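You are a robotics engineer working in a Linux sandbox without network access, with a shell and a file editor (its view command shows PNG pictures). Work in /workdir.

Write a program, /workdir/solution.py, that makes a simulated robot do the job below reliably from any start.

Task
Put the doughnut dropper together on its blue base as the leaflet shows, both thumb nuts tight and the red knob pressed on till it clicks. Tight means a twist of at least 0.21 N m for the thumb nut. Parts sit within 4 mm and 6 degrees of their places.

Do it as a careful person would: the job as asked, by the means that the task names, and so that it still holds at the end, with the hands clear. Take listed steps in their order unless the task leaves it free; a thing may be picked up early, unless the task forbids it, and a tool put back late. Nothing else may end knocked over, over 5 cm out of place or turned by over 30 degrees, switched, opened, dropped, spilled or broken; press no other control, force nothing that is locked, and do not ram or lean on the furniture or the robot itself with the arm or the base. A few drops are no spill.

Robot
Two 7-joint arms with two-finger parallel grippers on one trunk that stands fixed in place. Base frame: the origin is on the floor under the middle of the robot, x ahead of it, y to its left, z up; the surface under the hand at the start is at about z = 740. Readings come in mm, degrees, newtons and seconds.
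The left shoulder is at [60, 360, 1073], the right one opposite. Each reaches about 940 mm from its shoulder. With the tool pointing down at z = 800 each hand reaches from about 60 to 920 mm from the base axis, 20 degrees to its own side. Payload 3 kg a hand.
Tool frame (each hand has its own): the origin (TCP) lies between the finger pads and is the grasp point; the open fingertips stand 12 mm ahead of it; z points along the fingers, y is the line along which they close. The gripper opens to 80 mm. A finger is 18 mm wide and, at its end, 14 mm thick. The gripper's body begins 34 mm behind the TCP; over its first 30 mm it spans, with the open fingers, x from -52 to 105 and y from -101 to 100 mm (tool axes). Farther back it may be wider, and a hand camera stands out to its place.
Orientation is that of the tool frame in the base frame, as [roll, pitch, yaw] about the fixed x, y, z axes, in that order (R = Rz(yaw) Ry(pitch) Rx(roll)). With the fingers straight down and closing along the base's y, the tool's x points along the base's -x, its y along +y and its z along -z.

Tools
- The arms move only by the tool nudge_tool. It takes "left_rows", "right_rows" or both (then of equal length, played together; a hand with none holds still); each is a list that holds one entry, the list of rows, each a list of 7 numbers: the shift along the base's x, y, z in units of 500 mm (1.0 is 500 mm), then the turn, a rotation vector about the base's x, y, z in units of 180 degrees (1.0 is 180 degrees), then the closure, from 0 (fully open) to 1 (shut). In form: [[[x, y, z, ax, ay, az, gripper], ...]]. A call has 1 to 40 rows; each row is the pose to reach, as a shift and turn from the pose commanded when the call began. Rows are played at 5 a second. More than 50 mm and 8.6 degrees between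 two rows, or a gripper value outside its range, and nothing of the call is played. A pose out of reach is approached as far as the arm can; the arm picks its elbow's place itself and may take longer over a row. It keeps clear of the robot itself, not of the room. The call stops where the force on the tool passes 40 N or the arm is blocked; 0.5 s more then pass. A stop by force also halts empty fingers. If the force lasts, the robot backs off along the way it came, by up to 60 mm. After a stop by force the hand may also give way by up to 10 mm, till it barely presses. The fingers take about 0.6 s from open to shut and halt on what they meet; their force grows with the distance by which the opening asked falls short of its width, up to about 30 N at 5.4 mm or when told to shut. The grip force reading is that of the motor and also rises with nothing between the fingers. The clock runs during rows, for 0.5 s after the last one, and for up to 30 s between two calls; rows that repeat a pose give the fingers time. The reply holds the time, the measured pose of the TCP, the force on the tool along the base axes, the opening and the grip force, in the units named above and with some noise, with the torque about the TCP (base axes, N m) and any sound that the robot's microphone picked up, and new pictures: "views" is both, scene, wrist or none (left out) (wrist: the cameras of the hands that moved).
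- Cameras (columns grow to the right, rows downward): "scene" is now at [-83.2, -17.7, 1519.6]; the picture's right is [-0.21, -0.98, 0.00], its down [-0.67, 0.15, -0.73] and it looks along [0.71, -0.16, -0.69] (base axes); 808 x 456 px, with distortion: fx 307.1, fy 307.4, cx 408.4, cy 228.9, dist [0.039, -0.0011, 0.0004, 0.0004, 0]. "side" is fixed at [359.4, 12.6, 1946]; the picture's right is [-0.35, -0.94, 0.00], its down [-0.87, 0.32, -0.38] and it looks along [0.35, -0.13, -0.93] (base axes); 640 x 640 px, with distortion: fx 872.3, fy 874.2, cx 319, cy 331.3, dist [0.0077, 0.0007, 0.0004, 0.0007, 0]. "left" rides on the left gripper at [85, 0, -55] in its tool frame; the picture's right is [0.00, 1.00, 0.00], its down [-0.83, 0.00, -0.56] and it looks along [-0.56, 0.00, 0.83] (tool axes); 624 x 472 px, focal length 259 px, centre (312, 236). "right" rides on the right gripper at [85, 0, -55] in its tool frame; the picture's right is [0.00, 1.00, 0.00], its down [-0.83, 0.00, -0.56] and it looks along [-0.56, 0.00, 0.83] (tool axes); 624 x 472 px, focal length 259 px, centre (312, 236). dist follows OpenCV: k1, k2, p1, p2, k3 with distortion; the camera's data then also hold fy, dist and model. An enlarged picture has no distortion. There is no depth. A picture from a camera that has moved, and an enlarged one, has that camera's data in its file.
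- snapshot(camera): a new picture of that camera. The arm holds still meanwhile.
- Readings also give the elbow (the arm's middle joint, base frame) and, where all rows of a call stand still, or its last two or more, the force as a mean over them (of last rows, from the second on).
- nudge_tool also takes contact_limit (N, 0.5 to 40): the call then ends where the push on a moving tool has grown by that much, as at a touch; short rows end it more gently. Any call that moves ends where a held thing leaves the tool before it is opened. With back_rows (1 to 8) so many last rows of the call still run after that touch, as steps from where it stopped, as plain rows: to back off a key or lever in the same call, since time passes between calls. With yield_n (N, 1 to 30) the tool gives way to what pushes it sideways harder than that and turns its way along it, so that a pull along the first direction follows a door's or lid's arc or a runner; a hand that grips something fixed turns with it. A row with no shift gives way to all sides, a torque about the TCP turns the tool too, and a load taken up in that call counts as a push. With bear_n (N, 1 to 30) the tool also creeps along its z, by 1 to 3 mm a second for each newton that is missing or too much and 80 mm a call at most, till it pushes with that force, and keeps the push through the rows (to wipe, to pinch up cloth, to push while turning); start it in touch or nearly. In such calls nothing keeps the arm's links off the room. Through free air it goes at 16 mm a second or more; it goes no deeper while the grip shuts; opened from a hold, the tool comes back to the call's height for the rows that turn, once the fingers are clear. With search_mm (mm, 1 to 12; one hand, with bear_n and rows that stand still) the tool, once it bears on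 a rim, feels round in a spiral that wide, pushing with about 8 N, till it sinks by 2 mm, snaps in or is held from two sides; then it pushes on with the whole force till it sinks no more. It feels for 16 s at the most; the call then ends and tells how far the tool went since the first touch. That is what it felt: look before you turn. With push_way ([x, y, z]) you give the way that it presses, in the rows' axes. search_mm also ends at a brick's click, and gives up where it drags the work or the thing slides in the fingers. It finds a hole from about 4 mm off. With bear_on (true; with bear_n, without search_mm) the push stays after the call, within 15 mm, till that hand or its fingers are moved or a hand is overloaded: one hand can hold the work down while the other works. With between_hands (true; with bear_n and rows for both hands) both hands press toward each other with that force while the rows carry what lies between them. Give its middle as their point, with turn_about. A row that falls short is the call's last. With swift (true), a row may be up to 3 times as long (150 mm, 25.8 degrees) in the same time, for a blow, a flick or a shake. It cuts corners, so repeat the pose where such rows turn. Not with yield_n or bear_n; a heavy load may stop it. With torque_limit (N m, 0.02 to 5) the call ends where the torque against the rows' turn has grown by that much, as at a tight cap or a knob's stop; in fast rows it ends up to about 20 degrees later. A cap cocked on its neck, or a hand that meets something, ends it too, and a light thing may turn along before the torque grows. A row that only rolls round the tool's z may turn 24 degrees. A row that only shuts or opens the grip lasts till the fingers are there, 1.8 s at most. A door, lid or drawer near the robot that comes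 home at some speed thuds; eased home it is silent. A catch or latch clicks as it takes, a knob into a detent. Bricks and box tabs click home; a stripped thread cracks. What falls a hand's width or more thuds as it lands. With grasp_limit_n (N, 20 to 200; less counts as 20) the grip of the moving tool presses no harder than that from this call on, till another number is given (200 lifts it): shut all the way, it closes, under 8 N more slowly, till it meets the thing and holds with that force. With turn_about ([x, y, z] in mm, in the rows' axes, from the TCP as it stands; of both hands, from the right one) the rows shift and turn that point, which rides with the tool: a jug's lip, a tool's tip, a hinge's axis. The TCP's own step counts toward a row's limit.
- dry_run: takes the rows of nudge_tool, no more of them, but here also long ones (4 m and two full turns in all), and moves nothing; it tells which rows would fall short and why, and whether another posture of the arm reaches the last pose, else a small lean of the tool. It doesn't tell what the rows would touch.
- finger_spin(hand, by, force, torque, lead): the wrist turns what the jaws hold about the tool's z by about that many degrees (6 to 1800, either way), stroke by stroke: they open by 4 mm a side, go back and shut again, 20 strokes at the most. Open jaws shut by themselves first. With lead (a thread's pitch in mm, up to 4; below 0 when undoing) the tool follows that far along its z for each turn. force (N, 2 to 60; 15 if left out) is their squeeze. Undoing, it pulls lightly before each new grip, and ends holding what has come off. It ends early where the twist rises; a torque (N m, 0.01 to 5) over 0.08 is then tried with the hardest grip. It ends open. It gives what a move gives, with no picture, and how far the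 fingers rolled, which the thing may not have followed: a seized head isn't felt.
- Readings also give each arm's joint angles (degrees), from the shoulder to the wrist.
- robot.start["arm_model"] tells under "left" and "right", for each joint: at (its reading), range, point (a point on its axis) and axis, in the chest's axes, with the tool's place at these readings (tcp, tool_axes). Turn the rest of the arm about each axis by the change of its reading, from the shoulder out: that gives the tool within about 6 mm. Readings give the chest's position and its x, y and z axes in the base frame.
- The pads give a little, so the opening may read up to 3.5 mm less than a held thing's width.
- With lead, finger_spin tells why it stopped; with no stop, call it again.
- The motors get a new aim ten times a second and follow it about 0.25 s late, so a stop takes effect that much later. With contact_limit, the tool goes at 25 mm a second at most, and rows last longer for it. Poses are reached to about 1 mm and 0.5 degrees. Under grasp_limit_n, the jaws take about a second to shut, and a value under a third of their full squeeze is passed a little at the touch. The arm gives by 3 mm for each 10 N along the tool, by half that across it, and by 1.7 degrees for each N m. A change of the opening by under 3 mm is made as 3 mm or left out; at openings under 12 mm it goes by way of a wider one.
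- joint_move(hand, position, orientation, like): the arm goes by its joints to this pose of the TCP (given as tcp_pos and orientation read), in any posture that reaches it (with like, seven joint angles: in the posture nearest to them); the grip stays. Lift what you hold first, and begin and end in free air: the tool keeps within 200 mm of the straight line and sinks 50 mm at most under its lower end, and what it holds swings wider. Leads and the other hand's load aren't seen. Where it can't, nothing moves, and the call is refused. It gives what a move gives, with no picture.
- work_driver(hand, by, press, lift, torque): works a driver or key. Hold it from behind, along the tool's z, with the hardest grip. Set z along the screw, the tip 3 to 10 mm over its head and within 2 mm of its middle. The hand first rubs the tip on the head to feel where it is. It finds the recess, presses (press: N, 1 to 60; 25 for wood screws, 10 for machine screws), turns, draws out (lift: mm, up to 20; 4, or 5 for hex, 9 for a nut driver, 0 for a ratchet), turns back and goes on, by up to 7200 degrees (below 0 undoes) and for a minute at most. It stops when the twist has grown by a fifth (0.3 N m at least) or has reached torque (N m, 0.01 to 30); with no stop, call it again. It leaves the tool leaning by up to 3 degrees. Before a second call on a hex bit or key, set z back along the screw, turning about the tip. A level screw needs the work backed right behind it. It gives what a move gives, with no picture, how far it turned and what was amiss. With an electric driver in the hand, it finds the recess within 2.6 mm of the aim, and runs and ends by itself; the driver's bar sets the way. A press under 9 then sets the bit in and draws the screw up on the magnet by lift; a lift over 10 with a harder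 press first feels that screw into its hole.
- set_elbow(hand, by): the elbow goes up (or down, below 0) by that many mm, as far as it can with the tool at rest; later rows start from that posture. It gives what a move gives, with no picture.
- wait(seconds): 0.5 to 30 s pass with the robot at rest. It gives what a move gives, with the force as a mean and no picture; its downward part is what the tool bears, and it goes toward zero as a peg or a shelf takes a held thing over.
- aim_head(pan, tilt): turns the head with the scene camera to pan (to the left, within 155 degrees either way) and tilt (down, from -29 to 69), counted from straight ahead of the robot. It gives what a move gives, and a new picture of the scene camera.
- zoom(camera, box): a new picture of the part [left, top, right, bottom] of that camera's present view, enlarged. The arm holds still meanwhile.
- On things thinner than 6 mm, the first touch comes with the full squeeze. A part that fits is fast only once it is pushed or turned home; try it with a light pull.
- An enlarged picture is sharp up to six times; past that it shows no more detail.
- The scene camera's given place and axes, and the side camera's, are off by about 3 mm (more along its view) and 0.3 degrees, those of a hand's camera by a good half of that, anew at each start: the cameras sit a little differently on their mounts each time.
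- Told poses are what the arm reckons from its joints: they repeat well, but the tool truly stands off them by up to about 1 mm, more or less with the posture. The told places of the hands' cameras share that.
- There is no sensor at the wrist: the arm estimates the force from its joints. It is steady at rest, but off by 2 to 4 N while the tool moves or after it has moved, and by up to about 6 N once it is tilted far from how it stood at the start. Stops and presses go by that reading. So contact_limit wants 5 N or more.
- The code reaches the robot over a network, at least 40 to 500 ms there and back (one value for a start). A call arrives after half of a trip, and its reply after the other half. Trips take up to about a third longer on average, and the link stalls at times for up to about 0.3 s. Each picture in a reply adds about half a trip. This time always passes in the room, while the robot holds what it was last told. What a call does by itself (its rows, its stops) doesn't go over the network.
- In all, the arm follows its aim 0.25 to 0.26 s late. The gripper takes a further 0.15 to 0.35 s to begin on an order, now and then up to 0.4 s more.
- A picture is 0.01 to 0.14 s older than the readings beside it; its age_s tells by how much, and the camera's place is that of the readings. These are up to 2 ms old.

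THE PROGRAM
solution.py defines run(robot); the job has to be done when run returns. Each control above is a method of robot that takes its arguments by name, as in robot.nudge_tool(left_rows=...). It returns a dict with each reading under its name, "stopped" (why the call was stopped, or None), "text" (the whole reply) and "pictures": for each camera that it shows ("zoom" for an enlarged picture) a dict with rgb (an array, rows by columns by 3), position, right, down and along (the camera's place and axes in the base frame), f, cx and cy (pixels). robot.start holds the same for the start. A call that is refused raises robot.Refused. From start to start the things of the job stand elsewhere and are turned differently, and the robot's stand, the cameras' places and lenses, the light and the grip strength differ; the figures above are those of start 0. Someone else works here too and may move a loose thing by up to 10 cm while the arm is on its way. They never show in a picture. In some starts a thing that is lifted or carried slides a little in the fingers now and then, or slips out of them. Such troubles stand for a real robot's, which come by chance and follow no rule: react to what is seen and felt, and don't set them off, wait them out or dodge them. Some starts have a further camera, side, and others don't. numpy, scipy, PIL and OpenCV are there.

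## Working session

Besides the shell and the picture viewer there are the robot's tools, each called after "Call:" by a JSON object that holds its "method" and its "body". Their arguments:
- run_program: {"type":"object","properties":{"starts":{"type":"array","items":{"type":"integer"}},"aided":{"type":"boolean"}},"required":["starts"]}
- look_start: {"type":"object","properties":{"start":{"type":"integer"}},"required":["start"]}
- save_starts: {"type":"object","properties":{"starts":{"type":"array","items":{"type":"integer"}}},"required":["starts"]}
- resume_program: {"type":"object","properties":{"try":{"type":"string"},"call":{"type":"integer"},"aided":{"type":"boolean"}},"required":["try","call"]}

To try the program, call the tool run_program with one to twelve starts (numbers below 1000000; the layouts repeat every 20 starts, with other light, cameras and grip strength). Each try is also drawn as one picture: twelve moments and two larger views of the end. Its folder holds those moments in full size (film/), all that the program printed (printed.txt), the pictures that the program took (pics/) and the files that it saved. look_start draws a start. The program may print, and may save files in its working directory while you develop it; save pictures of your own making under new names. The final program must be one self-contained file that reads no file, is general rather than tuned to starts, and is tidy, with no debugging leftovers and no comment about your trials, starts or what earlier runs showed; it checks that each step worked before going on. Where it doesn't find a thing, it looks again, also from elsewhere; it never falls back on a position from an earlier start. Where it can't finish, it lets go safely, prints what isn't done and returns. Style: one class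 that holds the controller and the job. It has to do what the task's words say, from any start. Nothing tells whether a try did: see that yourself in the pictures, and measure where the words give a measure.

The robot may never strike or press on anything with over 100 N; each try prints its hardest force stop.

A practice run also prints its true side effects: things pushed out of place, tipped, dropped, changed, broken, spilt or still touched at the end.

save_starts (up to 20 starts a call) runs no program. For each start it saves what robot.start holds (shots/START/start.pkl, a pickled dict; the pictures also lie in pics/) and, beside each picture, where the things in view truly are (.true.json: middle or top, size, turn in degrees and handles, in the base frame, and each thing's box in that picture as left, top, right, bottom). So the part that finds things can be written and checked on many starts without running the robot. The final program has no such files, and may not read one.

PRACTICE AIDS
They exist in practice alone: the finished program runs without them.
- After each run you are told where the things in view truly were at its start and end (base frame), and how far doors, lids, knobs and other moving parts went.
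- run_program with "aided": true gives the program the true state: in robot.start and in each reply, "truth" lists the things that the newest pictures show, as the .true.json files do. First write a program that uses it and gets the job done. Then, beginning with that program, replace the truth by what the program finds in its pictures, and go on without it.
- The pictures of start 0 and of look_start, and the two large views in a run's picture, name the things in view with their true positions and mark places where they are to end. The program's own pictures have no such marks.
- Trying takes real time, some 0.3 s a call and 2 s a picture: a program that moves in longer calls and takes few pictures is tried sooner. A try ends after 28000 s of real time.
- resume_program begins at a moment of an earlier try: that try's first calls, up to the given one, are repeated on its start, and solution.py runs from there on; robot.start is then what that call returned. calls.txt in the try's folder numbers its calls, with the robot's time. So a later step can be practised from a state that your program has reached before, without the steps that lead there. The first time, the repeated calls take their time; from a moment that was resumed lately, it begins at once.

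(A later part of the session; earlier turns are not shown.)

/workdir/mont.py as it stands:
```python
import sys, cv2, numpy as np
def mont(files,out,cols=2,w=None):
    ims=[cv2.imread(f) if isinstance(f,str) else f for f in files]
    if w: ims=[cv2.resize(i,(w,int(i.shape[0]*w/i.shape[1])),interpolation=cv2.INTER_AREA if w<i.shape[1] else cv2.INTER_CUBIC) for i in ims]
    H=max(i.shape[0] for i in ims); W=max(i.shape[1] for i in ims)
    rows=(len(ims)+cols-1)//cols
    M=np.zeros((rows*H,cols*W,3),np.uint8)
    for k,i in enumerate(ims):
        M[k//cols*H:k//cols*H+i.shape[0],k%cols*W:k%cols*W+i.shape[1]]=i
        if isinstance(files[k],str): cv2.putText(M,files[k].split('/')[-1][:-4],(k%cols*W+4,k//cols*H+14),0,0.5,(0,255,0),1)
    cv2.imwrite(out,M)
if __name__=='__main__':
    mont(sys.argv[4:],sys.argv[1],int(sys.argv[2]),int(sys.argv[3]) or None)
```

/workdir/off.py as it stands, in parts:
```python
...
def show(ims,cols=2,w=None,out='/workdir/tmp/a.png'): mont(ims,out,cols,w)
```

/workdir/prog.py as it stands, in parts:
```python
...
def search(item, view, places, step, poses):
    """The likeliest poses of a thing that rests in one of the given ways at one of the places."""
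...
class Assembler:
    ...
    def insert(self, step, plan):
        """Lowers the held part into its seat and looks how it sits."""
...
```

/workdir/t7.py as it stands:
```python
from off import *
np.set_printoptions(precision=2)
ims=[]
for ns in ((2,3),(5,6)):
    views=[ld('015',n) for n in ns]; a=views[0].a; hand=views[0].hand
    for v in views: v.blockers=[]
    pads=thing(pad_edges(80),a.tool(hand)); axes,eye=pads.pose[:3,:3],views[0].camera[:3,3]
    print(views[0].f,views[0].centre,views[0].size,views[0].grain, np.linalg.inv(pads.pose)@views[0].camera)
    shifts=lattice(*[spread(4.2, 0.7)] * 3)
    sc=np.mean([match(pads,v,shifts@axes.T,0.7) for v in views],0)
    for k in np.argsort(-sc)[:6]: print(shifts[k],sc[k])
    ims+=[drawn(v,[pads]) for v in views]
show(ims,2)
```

```bash
cd /workdir; cat lg.sh; cat devrun.py; cat late_solution.py; ls runs | tail -14; ls runs/046_start132 | head -20
```

```text
# usage: lg.sh run [from [to]] [all]
f=$(ls -d /workdir/runs/$1*/ | head -1)out.txt
awk -v a=${2:-0} -v b=${3:-99999} '{n=substr($1,2)+0; if($1!~/^\[/ || (n>=a&&n<=b)) print}' $f | if [ -z "$4" ]; then grep -vE "^\[[0-9]+\] +\. ((nudge_tool|joint_move) .*\] $)|^\[[0-9]+\] +(plan|follow_held|take|insert|bring|approach) "; else cat; fi | sed -E 's/ elb \[[^]]*\]//; s/ +/ /g; s/\[ /[/g' | cut -c1-200
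"""dev wrapper: logs calls, fits, truth; saves states for resuming; can inject drops"""
import sys,time,pickle,traceback,os,json,re
import numpy as np, cv2
import prog
from prog import *
np.set_printoptions(precision=1,suppress=True,linewidth=200)
TN={'base':'dropper base','drip pan':'drip pan','spacer tube':'spacer tube','bridge plate':'bridge plate','thumb nut':'thumb nut','forming sleeve':'forming sleeve','batter hopper':'batter hopper','plunger':'dropper plunger','knob':'plunger knob'}
SH={s.name:s for s in (BOARD,BASE,PAN,SPACER,BRIDGE,NUT,SLEEVE,HOPPER,PLUNGER,KNOB)}
def drawn(view,things,others=(),col=(0,255,0),text=None,im=None):
    if im is None: im=np.ascontiguousarray(view.rgb[...,::-1].astype(np.uint8))
    for t in things:
        P,_=outline(t,view,[o for o in list(others)+list(view.blockers) if o is not t])
        for u in project(view,P): cv2.circle(im,tuple(np.round((u-.5)*16).astype(int)),13,col,-1,cv2.LINE_AA,4)
    if text: cv2.putText(im,text,(4,14),0,.5,(0,255,255))
    return im
def dump_thing(t): return (getattr(t.shape,'name',None) or next(('H'+k for k,s in SH.items() if s.holder is t.shape),None),t.pose,[dump_thing(r) for r in t.riders],{k:v for k,v in vars(t).items() if k not in('shape','pose','riders')})
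def load_thing(d):
    t=thing(SH[d[0]] if d[0] in SH else SH[d[0][1:]].holder,d[1],[load_thing(r) for r in d[2]]); vars(t).update(d[3]); return t
LISTS=('loose','holders','lost')
def dump_state(a):
    d={}
    for k,v in vars(a).items():
        if k in('robot','held','routes') or callable(v): continue
        if k in('board','base'): d[k]=dump_thing(v)
        elif k in LISTS: d[k]=[dump_thing(t) for t in v]
        elif k=='readings': d[k]={x:y for x,y in v.items() if x not in('pictures','truth')}
        else: d[k]=v
    return d
def load_state(a,d):
    a.lost=[]
    for k,v in d.items():
        setattr(a,k,load_thing(v) if k in('board','base') else [load_thing(t) for t in v] if k in LISTS else v)
    a.lost+=[p for p in a.loose if p.pose is None]; a.loose=[p for p in a.loose if p.pose is not None]
    a.held=None
def run(robot,resume=None,action=None,drops=(),skip=None,upto=None,omit=(),cap=1e9):
    """drops: dicts step (index), at (mm of carrying), optional tilt (deg), up"""
    f=open('out.txt','w',buffering=1); os.makedirs('dbg',exist_ok=True)
    S=Record(n=0,truth={},prev={},depth=0,t0=time.time(),a=None,views=0,quiet=False,stack=[],drops=[dict(d) for d in drops],task=0,path=0)
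    def log(*x): print(f'[{S.n}]'+' '*S.depth,*x,file=f)
    class Proxy:
        start=robot.start; Refused=robot.Refused
        def __getattr__(s,name):
            def g(inject=True,**k):
                h='left' if 'left_rows' in k or k.get('hand')=='left' else 'right'
                a=S.a
                if not a.held: S.path=0
                if inject and name=='nudge_tool' and a.holding(h) and ('bring' in S.stack or 'take' in S.stack or 'insert' in S.stack) and 'mount' in S.stack:
                    rows=k[h+'_rows'][0]; cum=S.path+np.cumsum(length(np.diff(np.r_[[[0,0,0]],np.array(rows)[:,:3]*500],axis=0))); S.path=cum[-1]
                    d=next((d for d in S.drops if d['step']==len(a.base.riders)),None)
                    if d and 'near' in d:
                        here=(a.tool(h)@a.held.pose)[:3,3]; gaps=length((here+np.array(rows)[:,:3]*500-a.seat_pose(LEAFLET[d['step']])[:3,3])[:,:2])
                        d['at']=cum[np.argmax(gaps<d['near'])]-0.01 if (gaps<d['near']).any() and 'bring' in S.stack else 1e9
                    if d and cum[-1]>d['at']:
                        S.drops.remove(d); n=int(np.argmax(cum>d['at'])); op=1-min(80,a.opening(h)+16)/80
                        log('INJECT drop',d)
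                        if 'near' in d:
                            prev=np.array(rows[n-1]) if n else np.r_[np.zeros(6),rows[0][6]]; g0=gaps[n-1] if n else length((here-a.seat_pose(LEAFLET[d['step']])[:3,3])[:2])
                            last=(prev+(np.array(rows[n])-prev)*np.clip((g0-d['near'])/max(g0-gaps[n],1e-3),0,1)).tolist()
                            g(False,**{h+'_rows':[(rows[:n]+[last]+[last[:6]+[op]]*5)[:40]]})
                        elif d.get('tilt'):
                            a.readings.update(g(False,**{h+'_rows':[rows[:n+1]]}))
                            t=a.tool(h); v=t[:3,1]*d['tilt']; m=int(abs(d['tilt'])/8)+1; up=d.get('up',40)
                            rr=[[0,0,up/500*i/m,*(v*i/m/180),rows[0][6]] for i in range(1,m+1)]
                            g(False,**{h+'_rows':[rr+[rr[-1]]+[rr[-1][:6]+[op]]*4]})
                        else:
                            rows=rows[:n+3]; rows=rows+[rows[-1]]*5
                            g(False,**{h+'_rows':[(rows[:n]+[r[:6]+[op] for r in rows[n:n+5]])[:40]]})
                        return g(False,**{h+'_rows':[[[0,0,0.02,0,0,0,op],[0,0,0.04,0,0,0,op]]+[[0,0,0.05,0,0,0,1]]*4]})
                if time.time()-S.t0>cap: raise TimeoutError('cap')
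                S.n+=1; r=getattr(robot,name)(**k)
                extra=[x for x in r['text'].split('\n') if not x.startswith(('left_','right_','clock','chest','head pan','right joints allow','left joints allow'))]
                if name not in('zoom','snapshot') and h+'_tcp_pos' in r:
                    ex=' | '.join(extra).replace('the force on the tool changed by as much as was asked','TOUCH').replace("; the commanded pose now lies on the row's line, as far along as the tool got",'')
                    log('   .',name[:11],h[0],len(k[h+'_rows'][0]) if h+'_rows' in k else '',{x:y for x,y in k.items() if 'rows' not in x and x not in('hand','position','orientation','like')} or '','t',r['clock'],np.array(r[h+'_tcp_pos']),'o',r[h+'_opening'],'F',r[h+'_force'],'q',np.round(r[h+'_joint angles']).astype(int),'elb',np.round(r[h+'_elbow']).astype(int),ex)
                if r.get('truth'):
                    T={}
                    for t in r['truth']: T.setdefault(t['name'],[]).append(t)
                    S.truth=T
                    for n,ts in T.items():
                        for t in ts:
                            old=S.prev.get(n,[])
                            if old and len(old)>=len(ts) and min(np.linalg.norm(np.subtract(t['centre'],o['centre'])) for o in old)>3 and not(S.a.held and TN[S.a.held.part.shape.name]==n): log('   TRUTH moved',n,t['centre'],'yaw',t['yaw'],'tilt',t['tilt'])
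                        if len(ts)>=len(S.prev.get(n,[])): S.prev[n]=ts
                return r
            return g
    ofit=prog.fit; oview=prog.make_view; obest=prog.best_fit
    def mview(p,c,b=()):
        v=oview(p,c,b); v.n=S.n; v.ims=[]
        pickle.dump(dict(rgb=cv2.imencode('.png',p['rgb'])[1],f=p['f'],cx=p['cx'],cy=p['cy'],camera=c,truth=S.truth,state={k:x for k,x in dump_state(S.a).items() if k not in('cameras','arms')},held=S.a.held and (S.a.held.hand,S.a.held.part.shape.name,S.a.held.pose),blockers=[x.pose for x in b],stack=list(S.stack)),open(f'dbg/{S.n:03d}.pkl','wb'))
        cv2.imwrite(f'dbg/{S.n:03d}.jpg',p['rgb'][...,::-1])
        return v
    def report(item,views,others,pose,sup):
        name=getattr(item.shape,'name','pads'); m=carry(pose,item.shape.middle) if pose is not None else np.zeros(3)
        ts=S.truth.get(TN.get(name),[]); e=''
        if ts:
            t=min(ts,key=lambda t:np.linalg.norm(m-t['centre'])); e=f"err {m-t['centre']} ttilt {t['tilt']}"
        if pose is None: return log('   fit',name,'none')
        log('   fit',name,[v.n for v in views],'sup',round(sup,2),m,'tilt',round(float(tilt(pose)),1),'d',m-middle_of(item) if item.pose is not None else '',e)
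        for v in views:
            im=drawn(v,[moved(item,pose)],others,(0,255,0) if sup>SEEN else (0,0,255),None if v.ims else f'{v.n} {name} {round(sup,2)}',v.ims[0] if v.ims else None); v.ims[:]=[im]; cv2.imwrite(f'dbg/{v.n:03d}.jpg',im)
    def lfit(item,views,others,*a,**k):
        pose,sup=ofit(item,views,others,*a,**k)
        if sys._getframe(1).f_code.co_name in('line_up','measure'): report(item,views,others,pose,sup)
        return pose,sup
    def lbest(item,poses,views,others,*a,**k):
        pose,sup=obest(item,poses,views,others,*a,**k)
        if sys._getframe(1).f_code.co_name!='measure': report(item,views,others,pose,sup)
        return pose,sup
    prog.fit=lfit; prog.make_view=mview; prog.best_fit=lbest
    if resume:
        d=pickle.load(open(resume,'rb')); Proxy.start=dict(pickle.load(open('/workdir/shots/0/start.pkl','rb'))); S.n=d.pop('n'); skip=d.pop('task',skip) if skip is None else skip; d.pop('task',0)
    class Dev(Assembler):
        def tasks(self): return [(n,(lambda:None) if any(o in n for o in omit) else t) for n,t in list(Assembler.tasks(self))[skip:upto]]
    def wrap(name):
        o=getattr(Assembler,name)
        def g(a,*x,**k):
            if name=='persist': S.task+=1
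            if name in('persist','survey','mount') and not a.held: pickle.dump(dict(dump_state(a),n=S.n,task=(skip or 0)+S.task-1),open(f'dbg/state{S.n:03d}.st','wb'))
            if name not in('persist',): log(name,*[getattr(getattr(y,'shape',None),'name','') if not isinstance(y,str) else y for y in x[:1]],f'(real {time.time()-S.t0:.0f}s)')
            S.depth+=1; S.stack.append(name)
            before=a.held and a.held.pose
            try: r=o(a,*x,**k)
            except RuntimeError as e:
                if not hasattr(e,'seen'): e.seen=1; log('TROUBLE',e)
                raise
            finally: S.depth-=1; S.stack.pop()
            if name=='plan':
                t0,t1=r.start@r.grip.pose,r.end@r.grip.pose; ang=lambda t:(round(float(np.degrees(np.arctan2(t[1,1],t[0,1])))-90),round(float(tilt(t@DOWN)*np.sign(t[2,0]+1e-3))))
                log('  ->',r.hand,'final' if r.final else f'STAGE tilt {tilt(r.end):.0f}','cost',round(r.cost,2),'w',getattr(r.grip,'width',''),'lift',round(r.lift),'yaw/lean',ang(t0),ang(t1),t0[:3,3],t1[:3,3])
            if name=='follow_held' and (r>3 or length((a.held.pose-before)[:3,3])>2.5): log('  -> held change',(a.held.pose-before)[:3,3],turn_between(before,a.held.pose))
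            if name=='calibrate': log('  ->',np.round((a.mounts[x[0]]-CAMERA_MOUNT)[:3,3],2).tolist())
            if name=='inspect': log('  -> inspect',r)
            if name=='approach': log('  -> rider',x[0].pose[:3,3])
            return r
        setattr(Dev,name,g)
    for n in 'persist calibrate survey measure_base mount plan take bring insert set_down tighten follow_held press prepare free_hands inspect straighten approach make_way shove'.split():
        if hasattr(Assembler,n): wrap(n)
    a=S.a=Dev(Proxy())
    if resume: load_state(a,d)
    try:
        if action: action(a,log)
        else: a.run()
        log('END real',round(time.time()-S.t0))
    except Exception: log('CRASH',traceback.format_exc()); print('CRASH')
    finally: prog.fit=ofit; prog.make_view=oview; prog.best_fit=obest
def start_number(): return int(re.search(r'start(\d+)',os.getcwd())[1])
import sys; sys.path.insert(0,'/workdir')
import numpy as np, devrun
SETS=[(0,1,3),(2,4,6),(1,5,7),(3,4,5),(0,2,6),(1,2,3),(4,5,6),(6,7,8),(2,3,7),(1,4,8),(3,6,7),(0,5,8)]
def run(robot):
    n=devrun.start_number(); rng=np.random.default_rng(n)
    steps=SETS[n%12]
    drops=[dict(step=int(k),near=int(rng.uniform(6,65))) for k in steps]
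    devrun.run(robot,drops=drops,omit=['tighten'],upto=[2,3,4,5,6,8,10,11,12,13][steps[-1]],cap=2900)
044_start119
045_start119
046_start132
046_start133
046_start134
046_start135
046_start136
046_start137
046_start138
046_start139
046_start140
046_start141
046_start142
046_start143
calls.txt
dbg
film
film.png
out.txt
pics
printed.txt
solution.py
```

```bash
cd /workdir; bash lg.sh 046_start132 200 216 all | cut -c1-420
```

```text
[200] . joint_move r t 560.0 [650. -270. 1140.3] o 79.9 F [-0.2, 0.7, -0.2] q [19 7 -11 100 1 74 8] 
[201] . nudge_tool r 10 t 563.1 [612.4 -179. 1060.4] o 36.3 F [-3.3, 0.6, 1.1] q [28 9 -3 110 -24 68 -12] 
[202] . nudge_tool r 10 t 566.0 [583.3 -108.6 945.5] o 36.3 F [-2.5, 0.8, 3.7] q [36 17 -2 117 -42 57 -30] 
[203] . nudge_tool r 10 t 568.8 [558.5 -49.2 797.9] o 36.3 F [-2.0, 1.2, 2.6] q [40 35 0 114 -61 47 -42] 
[204] . nudge_tool r 3 t 570.4 [557.7 -45.9 774.5] o 36.3 F [-0.7, 2.1, 2.3] q [40 38 0 113 -64 46 -42] 
[205] . nudge_tool r 1 {'contact_limit': 7} t 571.4 [558. -46.1 775.9] o 36.3 F [-1.9, 3.8, 2.4] q [40 38 0 113 -63 46 -42] 
[206] . nudge_tool r 6 {'contact_limit': 7} t 573.5 [568.8 -57.6 756.6] o 36.3 F [-1.4, 1.3, 2.1] q [39 41 -1 112 -65 44 -41] 
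[207] . nudge_tool r 2 t 575.2 [568.5 -57.6 756.5] o 19.8 F [-2.1, 0.8, 1.4] q [39 40 -1 112 -65 44 -41] 
[208] . nudge_tool r 4 t 576.9 [568.3 -58.1 800.9] o 19.8 F [-1.9, 1.9, 2.6] q [38 34 0 115 -63 46 -45] 
[208] follow_held (real 964s)
[209] fit spacer tube [209] sup 1.0 [590.4 -80. 795.2] tilt 90.3 d [-0.1 0.5 0.6] err [-0.6 0. 0.2] ttilt 90
[209] bring spacer tube (real 966s)
[209] plan spacer tube (real 966s)
[209] -> right final cost 4.44 w lift 0 yaw/lean (-225, 40) (74, -50) [568.5 -58.5 800.3] [762.4 -209.5 833.9]
[210] . nudge_tool r 10 t 581.0 [617.6 -132.4 835.9] o 19.8 F [-0.5, -0.6, 0.7] q [8 35 15 104 -7 54 -76] 
[211] . nudge_tool r 10 t 584.9 [665.7 -206.2 856.7] o 19.8 F [2.1, -1.0, -1.8] q [-27 36 37 117 60 31 -126] the right forearm leant on something, up to 29 N | stops so far: 1 | stopped in row 10 (rig
[211] TROUBLE the arm was stopped in row 10 (right hand): the arm was blocked (forearm on something outside); the commanded pose is now the measured one
[211] free_hands (real 976s)
[212] . nudge_tool r 5 {'contact_limit': 25} t 587.4 [665.1 -206.4 886.6] o 19.8 F [2.2, 0.8, 0.0] q [-28 32 37 118 60 33 -123] stops so far: 1
[212] plan spacer tube (real 979s)
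[212] -> right STAGE tilt 0 cost 2.95 w lift 0 yaw/lean (75, -50) (-255, -50) [665.1 -206.4 886.6] [595.5 171. 806.2]
[213] . nudge_tool r 17 t 592.4 [595.5 171.5 831.1] o 19.8 F [3.0, -1.1, 1.4] q [11 57 35 87 38 33 -106] stops so far: 1
[213] set_down (real 987s)
[214] . nudge_tool r 6 {'contact_limit': 6} t 594.5 [596.4 171.2 806.6] o 19.8 F [2.9, -2.7, 1.6] q [13 60 34 85 39 33 -108] stops so far: 1
[215] . nudge_tool r 1 t 595.6 [596. 171. 807.1] o 19.8 F [3.3, -2.7, 0.3] q [13 60 34 85 39 33 -108] stops so far: 1
[216] . nudge_tool r 2 t 597.3 [596.1 171. 807.4] o 35.6 F [3.2, -2.7, 0.6] q [13 60 34 85 39 33 -108] stops so far: 1
```

```bash
cd /workdir; grep -n "^\[211\]\|^\[210\]" runs/046_start132/out.txt | head; ls runs/046_start132/film; grep -n "^2[01][0-9] " runs/046_start132/calls.txt | cut -c1-150 | head -20; cat runs/046_start132/printed.txt | head -20
```

```text
378:[210]       . nudge_tool r 10  t 581.0 [ 617.6 -132.4  835.9] o 19.8 F [-0.5, -0.6, 0.7] q [  8  35  15 104  -7  54 -76] elb [ 301 -305 1287] 
379:[211]       . nudge_tool r 10  t 584.9 [ 665.7 -206.2  856.7] o 19.8 F [2.1, -1.0, -1.8] q [ -27   36   37  117   60   31 -126] elb [ 295 -425 1291] the right forearm leant on something, up to 29 N | stops so far: 1 | stopped in row 10 (right hand): the arm was blocked (forearm on something outside); the commanded pose is now the measured one
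380:[211]    TROUBLE the arm was stopped in row 10 (right hand): the arm was blocked (forearm on something outside); the commanded pose is now the measured one
381:[211]  free_hands (real 976s)
00_0s.png
01_47s.png
02_77s.png
03_113s.png
04_188s.png
05_239s.png
06_370s.png
07_481s.png
08_669s.png
09_917s.png
10_1020s.png
11_1188s.png
200:200 560.0 s joint_move
201:201 563.1 s nudge_tool
202:202 566.0 s nudge_tool
203:203 568.8 s nudge_tool
204:204 570.4 s nudge_tool
205:205 571.4 s nudge_tool
206:206 573.5 s nudge_tool
207:207 575.2 s nudge_tool
208:208 576.9 s nudge_tool
209:209 577.2 s zoom
210:210 581.0 s nudge_tool
211:211 584.9 s nudge_tool
212:212 587.4 s nudge_tool
213:213 592.4 s nudge_tool
214:214 594.5 s nudge_tool
215:215 595.6 s nudge_tool
216:216 597.3 s nudge_tool
217:217 598.8 s nudge_tool
218:218 602.0 s nudge_tool
219:219 604.9 s nudge_tool
Trouble in the task to fit the drip pan: it slipped out of the fingers.
Trouble in the task to fit the spacer tube: it slipped out of the fingers.
Trouble in the task to fit the spacer tube: something is in the hand's way.
Trouble in the task to fit the spacer tube: the arm was stopped in row 10 (right hand): the arm was blocked (forearm on something outside); the commanded pose is now the measured one.
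Trouble in the task to fit the bridge plate: it slipped out of the fingers.
The dropper is put together.
```

View /workdir/runs/046_start132/film.png

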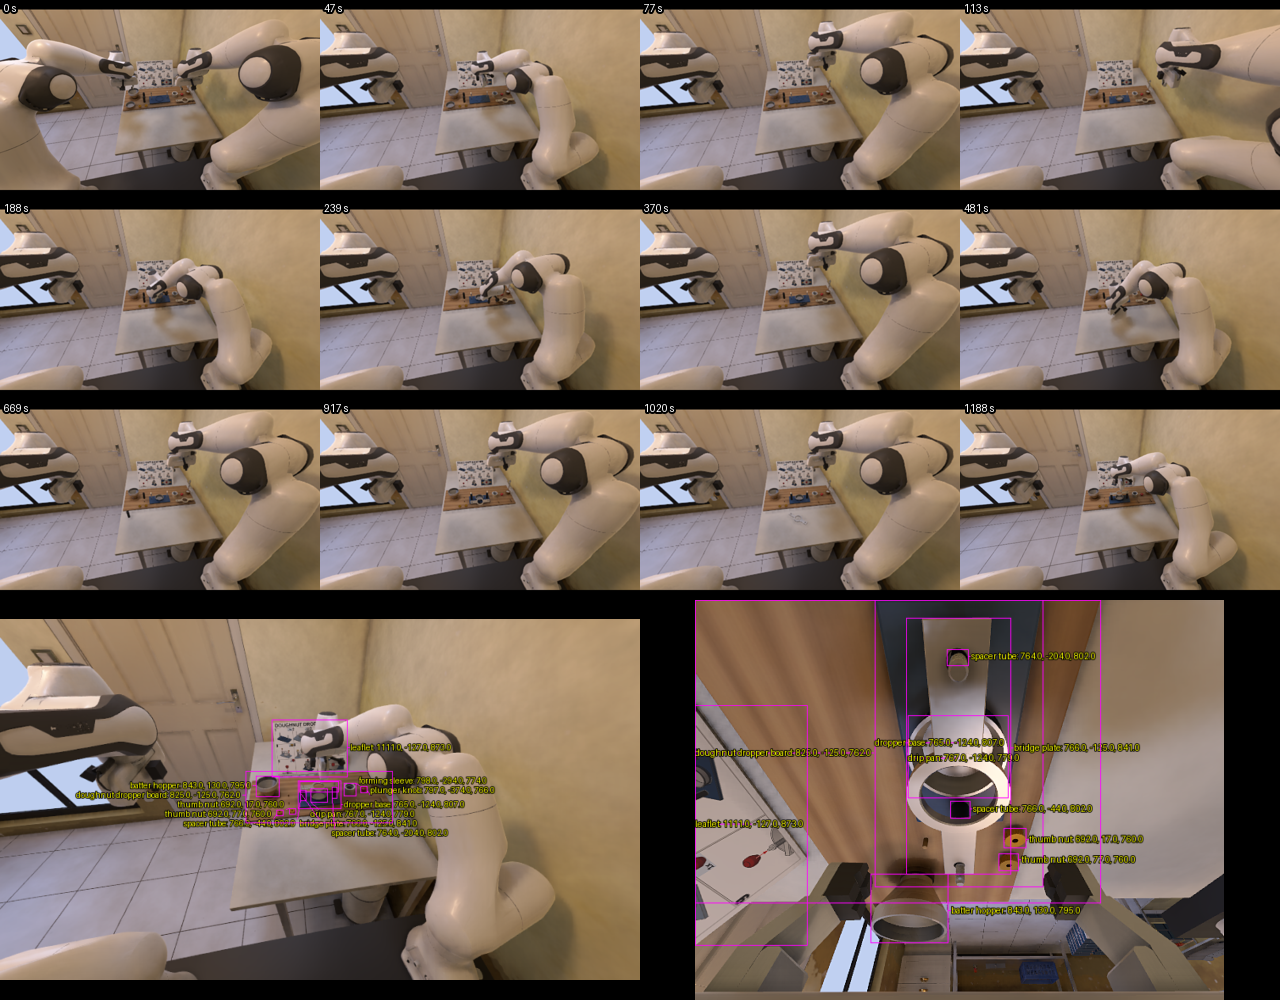

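```bash
cd /workdir; cat > tmp/elb.py <<'E'
import re,glob,sys,numpy as np
for f in sorted(glob.glob('runs/0[34]*/out.txt')):
    n=0;m=0;big=0;worst=(0,0,0);prev=None;dmax=0
    for l in open(f):
        r=re.search(r'^\[(\d+)\]\s+\. nudge_tool r (\d+).* q \[([^\]]*)\] elb \[([^\]]*)\]',l)
        r2=re.search(r'\. \w+ r .* elb \[([^\]]*)\]',l)
        if r:
            q=np.array(r[3].split(),float);e=np.array(r[4].split(),float);n+=1
            if q[2]>5 and e[1]<-345:m+=1
            if q[2]>15 and e[1]<-404:big+=1
            if e[1]<worst[0]:worst=(e[1],q[2],r[1])
            if prev is not None: dmax=max(dmax,(prev-e[1])/int(r[2]))
        if r2: prev=float(r2[1].split()[1])
    print(f[5:17],n,'new',m,'old',big,'worst',worst,'rate',round(dmax,1))
E
python3 tmp/elb.py | tail -48
```

```text
031_start116 97 new 0 old 0 worst (np.float64(-343.0), np.float64(-3.0), '368') rate 9.1
032_start109 128 new 0 old 0 worst (np.float64(-345.0), np.float64(-3.0), '351') rate 8.0
034_start236 14 new 0 old 0 worst (np.float64(-358.0), np.float64(1.0), '26') rate 7.9
036_start236 6 new 0 old 0 worst (np.float64(-350.0), np.float64(4.0), '1') rate 3.9
036_start300 5 new 0 old 0 worst (np.float64(-354.0), np.float64(2.0), '1') rate 2.0
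036_start301 5 new 1 old 0 worst (np.float64(-358.0), np.float64(6.0), '1') rate 2.2
036_start302 6 new 1 old 0 worst (np.float64(-349.0), np.float64(1.0), '1') rate 1.8
036_start303 5 new 0 old 0 worst (np.float64(-352.0), np.float64(1.0), '1') rate 2.2
036_start304 5 new 1 old 0 worst (np.float64(-356.0), np.float64(4.0), '1') rate 2.1
036_start305 5 new 1 old 0 worst (np.float64(-353.0), np.float64(5.0), '1') rate 4.1
036_start306 6 new 0 old 0 worst (np.float64(-359.0), np.float64(0.0), '1') rate 4.0
036_start307 5 new 1 old 0 worst (np.float64(-366.0), np.float64(1.0), '1') rate 2.3
036_start308 5 new 1 old 0 worst (np.float64(-352.0), np.float64(7.0), '1') rate 1.7
036_start309 5 new 0 old 0 worst (np.float64(-353.0), np.float64(5.0), '1') rate 0
036_start310 5 new 0 old 0 worst (np.float64(-360.0), np.float64(1.0), '1') rate 1.8
037_start311 71 new 0 old 0 worst (np.float64(-362.0), np.float64(-1.0), '173') rate 6.9
037_start312 171 new 4 old 0 worst (np.float64(-403.0), np.float64(12.0), '77') rate 9.3
037_start313 94 new 0 old 0 worst (np.float64(-352.0), np.float64(3.0), '1') rate 9.6
037_start314 72 new 0 old 0 worst (np.float64(-359.0), np.float64(1.0), '1') rate 11.0
038_start117 239 new 0 old 0 worst (np.float64(-361.0), np.float64(0.0), '1') rate 14.8
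038_start118 236 new 0 old 0 worst (np.float64(-352.0), np.float64(2.0), '1') rate 9.2
038_start119 202 new 0 old 0 worst (np.float64(-374.0), np.float64(3.0), '374') rate 9.3
038_start120 227 new 9 old 0 worst (np.float64(-384.0), np.float64(36.0), '282') rate 12.1
038_start121 169 new 0 old 0 worst (np.float64(-360.0), np.float64(0.0), '1') rate 9.9
038_start122 427 new 18 old 0 worst (np.float64(-417.0), np.float64(5.0), '185') rate 12.2
038_start123 295 new 3 old 0 worst (np.float64(-390.0), np.float64(16.0), '487') rate 9.7
038_start124 317 new 4 old 0 worst (np.float64(-378.0), np.float64(4.0), '138') rate 10.9
038_start125 257 new 10 old 0 worst (np.float64(-378.0), np.float64(39.0), '359') rate 12.6
038_start126 656 new 4 old 0 worst (np.float64(-370.0), np.float64(-3.0), '1215') rate 10.0
039_start126 72 new 0 old 0 worst (np.float64(-343.0), np.float64(3.0), '620') rate 7.7
040_start126 99 new 0 old 0 worst (np.float64(-345.0), np.float64(4.0), '565') rate 18.9
042_start119 16 new 0 old 0 worst (np.float64(-339.0), np.float64(-11.0), '358') rate 6.4
043_start119 33 new 0 old 0 worst (np.float64(-357.0), np.float64(-19.0), '415') rate 10.4
044_start119 47 new 0 old 0 worst (np.float64(-358.0), np.float64(-16.0), '421') rate 10.2
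045_start119 19 new 0 old 0 worst (np.float64(-339.0), np.float64(-11.0), '358') rate 6.7
046_start132 283 new 13 old 2 worst (np.float64(-425.0), np.float64(37.0), '211') rate 12.0
046_start133 238 new 12 old 0 worst (np.float64(-386.0), np.float64(39.0), '368') rate 13.7
046_start134 250 new 14 old 1 worst (np.float64(-411.0), np.float64(35.0), '177') rate 11.2
046_start135 267 new 0 old 0 worst (np.float64(-362.0), np.float64(5.0), '1') rate 9.9
046_start136 147 new 0 old 0 worst (np.float64(-358.0), np.float64(0.0), '1') rate 9.1
046_start137 188 new 8 old 1 worst (np.float64(-420.0), np.float64(35.0), '169') rate 17.0
046_start138 236 new 15 old 0 worst (np.float64(-376.0), np.float64(35.0), '327') rate 12.0
046_start139 236 new 12 old 0 worst (np.float64(-373.0), np.float64(39.0), '270') rate 13.0
046_start140 159 new 0 old 0 worst (np.float64(-359.0), np.float64(1.0), '1') rate 9.0
046_start141 175 new 0 old 0 worst (np.float64(-370.0), np.float64(0.0), '166') rate 9.7
046_start142 343 new 2 old 0 worst (np.float64(-402.0), np.float64(0.0), '101') rate 10.0
046_start143 157 new 0 old 0 worst (np.float64(-360.0), np.float64(0.0), '1') rate 9.7
```

```bash
cd /workdir; grep -nE "INJECT|TROUBLE|thud|STAGE|set_down|TRUTH" runs/046_start135/out.txt | cut -c1-190 | head -70
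```

```text
193:[125]    INJECT drop {'step': 3, 'near': 38, 'at': np.float64(547.8402708963783)}
194:[126]       . nudge_tool r 14  t 239.3 [ 723.3 -125.5  906.2] o 79.8 F [1.2, 0.2, 0.5] q [ 23  38  -4  88   3  54 -71] elb [ 300 -266 1273] heard: thud
196:[127]    TROUBLE it slipped out of the fingers
335:[215]    INJECT drop {'step': 4, 'near': 22, 'at': np.float64(432.1622057333056)}
336:[216]       . nudge_tool r 12  t 466.9 [ 738.8 -207.3  914.8] o 43.3 F [0.7, 0.6, 1.1] q [ 13  35   0  91   0  54 -17] elb [ 304 -305 1284] heard: thud
338:[217]    TROUBLE it slipped out of the fingers
395:[239]      -> left STAGE tilt 46 cost 7.17 w 28 lift 0 yaw/lean (-4, -20) (-90, 24) [ 682.9 -203.   771.2] [611.7  40.  759.5]
402:[244]      -> left STAGE tilt 46 cost 7.11 w 28 lift 0 yaw/lean (-5, -20) (-90, 24) [ 682.5 -202.7  771.5] [611.7  40.  759.5]
414:[252]      -> left STAGE tilt 46 cost 5.39 w  lift 0 yaw/lean (-5, -20) (-90, 24) [ 682.6 -203.4  817.3] [611.7  39.4 759.3]
419:[255]   set_down  (real 1308s)
423:[258]       TRUTH moved thumb nut [612.0, 34.0, 748.0] yaw 126.0 tilt 0
455:[274]       TRUTH moved thumb nut [621.0, 112.0, 748.0] yaw 126.0 tilt 0
457:[275]    TROUBLE it isn't where it was
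585:[347]    INJECT drop {'step': 5, 'near': 59, 'at': np.float64(324.8781034420186)}
586:[348]       . nudge_tool r 9  t 878.8 [704.6 -47.  914.9] o 43.3 F [1.4, 1.3, -0.6] q [ 27  39  -1  84   0  57 -18] elb [ 297 -242 1265] heard: thud
588:[349]    TROUBLE it slipped out of the fingers
646:[373]      -> left STAGE tilt 90 cost 15.55 w 28 lift 6 yaw/lean (11, 15) (-90, -40) [655.5 -41.9 763.8] [613.7 181.7 767.6]
654:[379]      -> left STAGE tilt 90 cost 15.62 w 28 lift 9 yaw/lean (0, 11) (-90, -40) [656.5 -43.2 758.6] [613.7 176.8 767.6]
662:[386]    TROUBLE something is in the hand's way
697:[399]      -> right STAGE tilt 90 cost 18.43 w 28 lift 8 yaw/lean (-170, 12) (-225, 60) [654.7 -42.6 761.9] [606.9 -45.9 766.7]
707:[407]      -> right STAGE tilt 90 cost 18.44 w 28 lift 8 yaw/lean (-169, 12) (-225, 60) [654.8 -42.4 761.7] [606.9 -45.9 766.7]
725:[421]      -> right STAGE tilt 90 cost 16.25 w  lift 7 yaw/lean (-169, 13) (-225, 61) [654.8 -41.7 806.9] [607.  -45.9 767.8]
730:[424]   set_down  (real 1996s)
734:[427]       TRUTH moved thumb nut [615.0, -44.0, 754.0] yaw 45.0 tilt 90
757:[435]      -> left STAGE tilt 46 cost 6.28 w 28 lift 0 yaw/lean (-40, 20) (-90, -24) [616.6 -48.  759.3] [613.7 176.2 759.5]
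765:[441]      -> left STAGE tilt 46 cost 6.28 w 28 lift 0 yaw/lean (-40, 20) (-90, -24) [616.2 -47.7 759.1] [613.7 176.2 759.5]
777:[449]      -> left STAGE tilt 46 cost 5.45 w  lift 0 yaw/lean (-40, 20) (-90, -24) [615.6 -46.8 803.1] [613.7 176.2 758.3]
783:[453]   set_down  (real 2087s)
787:[456]       TRUTH moved thumb nut [614.0, 188.0, 748.0] yaw 5.0 tilt 0
```

```bash
cd /workdir; grep -nE "INJECT|TROUBLE|thud|STAGE|set_down|TRUTH|inspect" runs/046_start142/out.txt | cut -c1-190 | tail -40; ls runs/046_start142/dbg/*.st | tail -12; cat tmp/t7.py; cat off.py
```

```text
231:[136]     -> inspect False
236:[140]   inspect bridge plate (real 532s)
250:[146]     -> inspect True
342:[219]    TROUBLE it doesn't go into its place
346:[220]     -> right STAGE tilt 0 cost 1.67 w  lift 0 yaw/lean (87, 10) (45, 10) [ 748.9 -172.2  940.4] [553.4 -11.2 753.3]
348:[221]   set_down  (real 988s)
353:[225]    inspect bridge plate (real 992s)
369:[233]      -> inspect True
443:[279]    TROUBLE it slipped out of the fingers
455:[283]   inspect thumb nut (real 1292s)
474:[291]     -> inspect True
571:[351]    INJECT drop {'step': 6, 'near': 12, 'at': np.float64(584.5475491756507)}
574:[353]    TROUBLE it slipped out of the fingers
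584:[357]   inspect forming sleeve (real 1574s)
602:[364]     -> inspect True
672:[410]    INJECT drop {'step': 7, 'near': 44, 'at': np.float64(622.3528373046457)}
675:[412]    TROUBLE it slipped out of the fingers
684:[416]   inspect batter hopper (real 1733s)
701:[422]     -> inspect False
706:[426]   inspect batter hopper (real 1791s)
723:[432]     -> inspect True
726:[432]    TROUBLE no hand can get at it
737:[438]   inspect batter hopper (real 1837s)
754:[444]     -> inspect True
757:[444]    TROUBLE no hand can get at it
769:[451]   inspect batter hopper (real 1875s)
786:[457]     -> inspect True
789:[457]    TROUBLE no hand can get at it
801:[464]   inspect batter hopper (real 1918s)
818:[470]     -> inspect True
821:[470]    TROUBLE no hand can get at it
833:[477]   inspect batter hopper (real 1960s)
850:[483]     -> inspect True
853:[483]    TROUBLE no hand can get at it
865:[490]   inspect batter hopper (real 2005s)
882:[496]     -> inspect True
885:[496]    TROUBLE no hand can get at it
897:[503]   inspect batter hopper (real 2051s)
914:[509]     -> inspect True
917:[509]    TROUBLE no hand can get at it
runs/046_start142/dbg/state437.st
runs/046_start142/dbg/state444.st
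runs/046_start142/dbg/state450.st
runs/046_start142/dbg/state457.st
runs/046_start142/dbg/state463.st
runs/046_start142/dbg/state470.st
runs/046_start142/dbg/state476.st
runs/046_start142/dbg/state483.st
runs/046_start142/dbg/state489.st
runs/046_start142/dbg/state496.st
runs/046_start142/dbg/state502.st
runs/046_start142/dbg/state509.st
import sys; sys.path.insert(0,'/workdir')
from off import *
np.set_printoptions(precision=1,suppress=True,linewidth=200)
d=pickle.load(open('runs/039_start126/dbg/state551.st','rb')); d.pop('n'); d.pop('task')
a=Assembler(Fake()); load_state(a,d)
part=[p for p in a.loose if p.shape is PLUNGER][0]; print(part.pose); print(len(PLUNGER.grips))
skin=some(PLUNGER.skin,2000)
base=list(PLUNGER.grips)
sets={'rod45':pinches(across(45,bearings=(45,90,135)),8,cost=2),
 'rod70':pinches(across(70,bearings=(45,90,135)),8,cost=2),
 'piston':pinches(across(24,bearings=(45,90,135)),35,cost=2),
 'bar':pinches(across(121.7,bearings=(90,),y=48)+across(121.7,bearings=(270,),y=48),14.8,cost=2),
 'hook':pinches(across(117,bearings=(90,270),y=60),14.8,cost=2)}
for k,g in sets.items():
    g=[x for x in g if suits(x,skin)]
    w=a.ways(PLUNGER,part.pose,a.terrain(part),g)
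    print(k,len(g),(w.costs<np.inf).sum(1),w.costs.min())
    PLUNGER.grips=base+g; a.routes.clear(); t=time.time()
    try:
        r=a.plan(part,LEAFLET[8]); t0,t1=r.start@r.grip.pose,r.end@r.grip.pose
        print('  ',r.hand,r.final,round(r.cost,1),tilt(r.end),'tool tilt',tilt(t0@DOWN),tilt(t1@DOWN),t0[:3,3],t1[:3,3],r.lift,round(time.time()-t))
    except RuntimeError as e: print('  ',e,round(time.time()-t))
"""offline helpers"""
import pickle,time,sys,glob
import numpy as np, cv2
import prog, devrun
from prog import *
from devrun import drawn,load_state,load_thing,SH,TN
from mont import mont
class Fake:
    start=pickle.load(open('/workdir/shots/0/start.pkl','rb'))
    class Refused(Exception): pass
def ld(run,n):
    d=pickle.load(open(glob.glob(f'/workdir/runs/{run}*/dbg/{n:03d}.pkl')[0],'rb'))
    a=Assembler(Fake()); load_state(a,d['state'])
    v=make_view(dict(rgb=cv2.imdecode(d['rgb'],1),f=d['f'],cx=d['cx'],cy=d['cy']),d['camera'])
    v.truth=d['truth']; v.a=a; v.d=d; v.hand=None
    for h in HANDS:
        if d['blockers'] and np.allclose(d['blockers'][0],a.tool(h)): v.blockers=[thing(fingers(a.opening(h)),a.tool(h))]; v.hand=h
    return v
def show(ims,cols=2,w=None,out='/workdir/tmp/a.png'): mont(ims,out,cols,w)
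```

```bash
cd /workdir; for r in runs/046_*; do echo $r $(grep -E "thud" $r/out.txt | sed -E 's/^(\[[0-9]+\]).* t [0-9.]+ (\[[^]]*\]).*/\1\2/' | tr -s ' ' | tr '\n' ' ') INJ $(grep INJECT $r/out.txt | sed -E "s/^(\[[0-9]+\]).*'step': ([0-9]).*/\1s\2/" | tr '\n' ' '); done; bash lg.sh 046_start135 186 204 all | cut -c1-170
```

```text
runs/046_start132 [100][ 709.5 -204.1 957.4] INJ [42]s0 [99]s1 [311]s3
runs/046_start133 [90][805.9 9.7 921.4] [180][ 735. -201.4 913.3] INJ [89]s2 [179]s4 [318]s6
runs/046_start134 [71][ 680.3 -200.9 945.1] [212][758.6 -22.7 962.7] [381][711.3 -40.8 912.3] INJ [70]s1 [380]s5 [493]s7
runs/046_start135 [126][ 723.3 -125.5 906.2] [216][ 738.8 -207.3 914.8] [348][704.6 -47. 914.9] INJ [125]s3 [215]s4 [347]s5
runs/046_start136 INJ [35]s0 [129]s2 [348]s6
runs/046_start137 [70][ 709.4 -202.2 954.2] [201][778. -24.5 963.8] [256][ 735.7 -121.8 905. ] INJ [69]s1 [200]s2 [255]s3
runs/046_start138 [156][ 729.8 -198.6 913.7] [213][717.2 -39.7 914. ] INJ [155]s4 [212]s5 [275]s6
runs/046_start139 INJ [222]s6 [330]s7 [410]s8
runs/046_start140 [95][769.4 -12.6 948.7] INJ [94]s2 [145]s3 [306]s7
runs/046_start141 [96][ 712.5 -208.4 962.8] [280][ 650.3 -270.6 1140.9] INJ [95]s1 [204]s4
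runs/046_start142 INJ [115]s3 [351]s6 [410]s7
runs/046_start143 [206][707.1 -54.3 911.4] INJ [44]s0 [205]s5
[186] . nudge_tool r 6 t 404.2 [732.6 -127. 910.7] o 9.9 F [0.9, 0.5, -2.1] q [10 38 9 89 6 51 -76] 
[186] follow_held (real 708s)
[187] fit bridge plate [187] sup 0.78 [762.4 -125. 897.5] tilt 2.3 d [0.3 0.6 -0.2] err [0.4 0. 0.5] ttilt 3
[188] . nudge_tool r 5 t 409.3 [732.9 -128.8 886.2] o 9.9 F [0.7, -0.2, 0.5] q [11 40 8 88 3 50 -76] 
[189] . nudge_tool r 3 t 410.5 [733. -130. 885.5] o 9.9 F [0.0, 0.3, -0.3] q [12 40 7 89 3 50 -75] 
[190] . nudge_tool r 3 t 411.6 [732.7 -128.9 885. ] o 9.9 F [1.0, -0.4, 0.0] q [11 40 8 89 3 50 -76] 
[191] . nudge_tool r 7 {'contact_limit': 7} t 413.6 [733.1 -129.7 854.9] o 9.9 F [-0.8, 0.6, 4.2] q [11 43 8 89 3 47 -76] 
[192] . nudge_tool r 2 t 415.4 [733.1 -129.8 854.9] o 23.9 F [0.5, 1.2, 0.3] q [11 43 8 89 3 47 -76] 
[193] . nudge_tool r 3 t 416.5 [732.2 -133.2 877.6] o 23.9 F [2.0, 1.1, 0.0] q [11 40 8 90 3 49 -76] 
[194] . nudge_tool r 10 t 419.2 [685.5 -211.1 1084.3] o 23.9 F [0.1, 1.4, 0.0] q [12 16 0 96 5 68 -30] 
[195] . nudge_tool r 8 t 421.4 [650.2 -270.1 1141.1] o 23.9 F [-0.4, 0.9, 0.9] q [13 6 -5 100 1 73 8] 
[196] . joint_move r t 422.3 [650.4 -270. 1140.9] o 23.9 F [0.6, 1.2, 0.9] q [21 7 -13 100 2 74 7] 
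[197] . nudge_tool r 10 t 425.1 [709.1 -176.7 1031.9] o 80.2 F [1.4, -0.1, 2.1] q [17 23 -3 93 8 63 -54] 
[198] . nudge_tool r 8 t 427.3 [732.3 -139.3 922.3] o 80.2 F [1.2, -0.4, -1.3] q [16 36 1 90 8 53 -78] 
[199] fit bridge plate [199] sup 0.88 [763. -127.5 841.3] tilt 0.3 d [0.4 -0.2 -0.9] err [1. -0.5 0.3] ttilt 0
[199] mount thumb nut (real 764s)
[199] take thumb nut (real 766s)
[199] plan thumb nut (real 766s)
[199] -> right final cost 0.08 w 28 lift 0 yaw/lean (-270, 0) (29, 0) [691.5 14.3 768.2] [761.1 -207.3 868.2]
[200] . nudge_tool r 10 t 433.4 [685. -214.3 1094.6] o 80.2 F [0.4, 0.3, -0.4] q [19 15 -8 95 7 69 -30] 
[201] . nudge_tool r 8 t 435.5 [649.6 -269.7 1141.8] o 80.2 F [0.0, 0.5, 0.8] q [20 6 -12 100 1 73 8] 
[202] . joint_move r t 436.3 [649.7 -269.8 1141.8] o 80.2 F [0.9, 0.2, -0.3] q [20 7 -12 100 2 74 8] 
[203] . nudge_tool r 10 t 439.1 [676.5 -92.5 1006. ] o 80.2 F [1.0, -0.3, 0.4] q [26 25 -3 94 2 61 -34] 
[204] . nudge_tool r 10 t 441.6 [691.5 13.9 832.1] o 80.2 F [1.8, 1.0, 0.4] q [27 50 4 79 -4 52 -57] 
```

```bash
cd /workdir; bash lg.sh 046_start142 186 221 | cut -c1-170; python3 - <<'E'
import sys; sys.path.insert(0,'/workdir')
from off import *
show([cv2.imread(f) for f in sorted(glob.glob('runs/046_start142/dbg/*.jpg')) if 433<=int(f[-7:-4])<=444 or 190<=int(f[-7:-4])<=194][:9],3,420)
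E
```

```text
[186] fit bridge plate [186] sup 0.89 [747. -222.9 901.1] tilt 0.8 d [-0.1 -0. 0.4] err [0. 0.1 1.1] ttilt 179
[188] . nudge_tool r 7 {'contact_limit': 7} t 413.9 [749.9 -171.3 877.1] o 27.6 F [-2.5, 1.4, 2.0] q [15 44 3 81 -14 60 -62] stopped in row 3 (right hand): TOUCH
[189] . nudge_tool r 6 {'contact_limit': 7} t 415.0 [749.8 -171.3 877.1] o 27.6 F [-3.1, 1.4, 1.5] q [15 44 3 81 -14 59 -62] stopped in row 2 (right hand): TOUCH
[192] fit base [192] sup 0.7 [746.9 -222. 808.2] tilt 0.0 d [0.4 -0.1 0. ] err [1.9 -0. 1.2] ttilt 0
[194] fit bridge plate [194] sup 0.9 [747.7 -221.8 901. ] tilt 0.0 d [-0. 0. 0.1] err [-0.3 0.2 1. ] ttilt 180
[198] . nudge_tool r 7 {'contact_limit': 7} t 430.0 [748.3 -171.2 858.9] o 27.6 F [-0.2, 0.9, 1.0] q [15 46 3 82 -15 58 -61] stopped in row 7 (right hand): TOUCH
[199] . nudge_tool r 3 {'contact_limit': 7} t 431.1 [748.5 -170.9 858.8] o 27.6 F [0.3, 1.4, 1.9] q [15 46 3 82 -15 58 -61] stopped in row 2 (right hand): TOUCH
[202] fit base [202] sup 0.69 [746.8 -221.8 808.3] tilt 0.0 d [-0.1 0.2 0. ] err [0.8 0.2 1.3] ttilt 0
[204] fit bridge plate [204] sup 0.9 [745. -222.8 901.8] tilt 0.4 d [0. -0. 0.3] err [0. 0.2 0.8] ttilt 180
[207] . nudge_tool r 7 {'contact_limit': 7} t 444.3 [748.8 -169.8 875.5] o 27.6 F [-2.9, -0.7, -0.2] q [14 44 4 82 -14 58 -62] stopped in row 3 (right hand): TOUCH
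[208] . nudge_tool r 6 {'contact_limit': 7} t 445.4 [748.5 -170. 874.3] o 27.6 F [-2.4, -0.9, 0.8] q [14 44 4 82 -15 58 -62] stopped in row 2 (right hand): TOUCH
[209] . nudge_tool r 6 {'contact_limit': 7} t 447.1 [748.5 -169. 859.1] o 27.6 F [-4.7, 0.8, 1.9] q [15 46 4 81 -15 58 -61] stopped in row 6 (right hand): TOUCH
[210] . nudge_tool r 3 {'contact_limit': 7} t 448.2 [748.6 -169. 859.1] o 27.6 F [-4.5, 0.8, 1.2] q [15 46 4 81 -15 58 -61] stopped in row 3 (right hand): TOUCH
[213] fit base [213] sup 0.72 [746.7 -221.8 808.2] tilt 0.0 d [-0.1 0.1 0. ] err [0.7 0.2 1.2] ttilt 0
[215] fit bridge plate [215] sup 0.9 [747.1 -221.1 901.3] tilt 0.2 d [0.1 -0. 0.2] err [0.1 0.9 0.3] ttilt 180
[217] . nudge_tool r 7 {'contact_limit': 7} t 460.5 [749.8 -171.7 877. ] o 27.6 F [-2.2, 2.3, -0.6] q [14 44 4 82 -15 59 -61] stopped in row 3 (right hand): TOUCH
[218] . nudge_tool r 7 {'contact_limit': 7} t 461.6 [749.8 -171.7 877. ] o 27.6 F [-2.6, 2.0, 0.1] q [14 44 4 81 -15 59 -61] stopped in row 3 (right hand): TOUCH
[219] TROUBLE it doesn't go into its place
[219] free_hands (real 976s)
[220] -> right STAGE tilt 0 cost 1.67 w lift 0 yaw/lean (87, 10) (45, 10) [748.9 -172.2 940.4] [553.4 -11.2 753.3]
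[221] set_down (real 988s)
```

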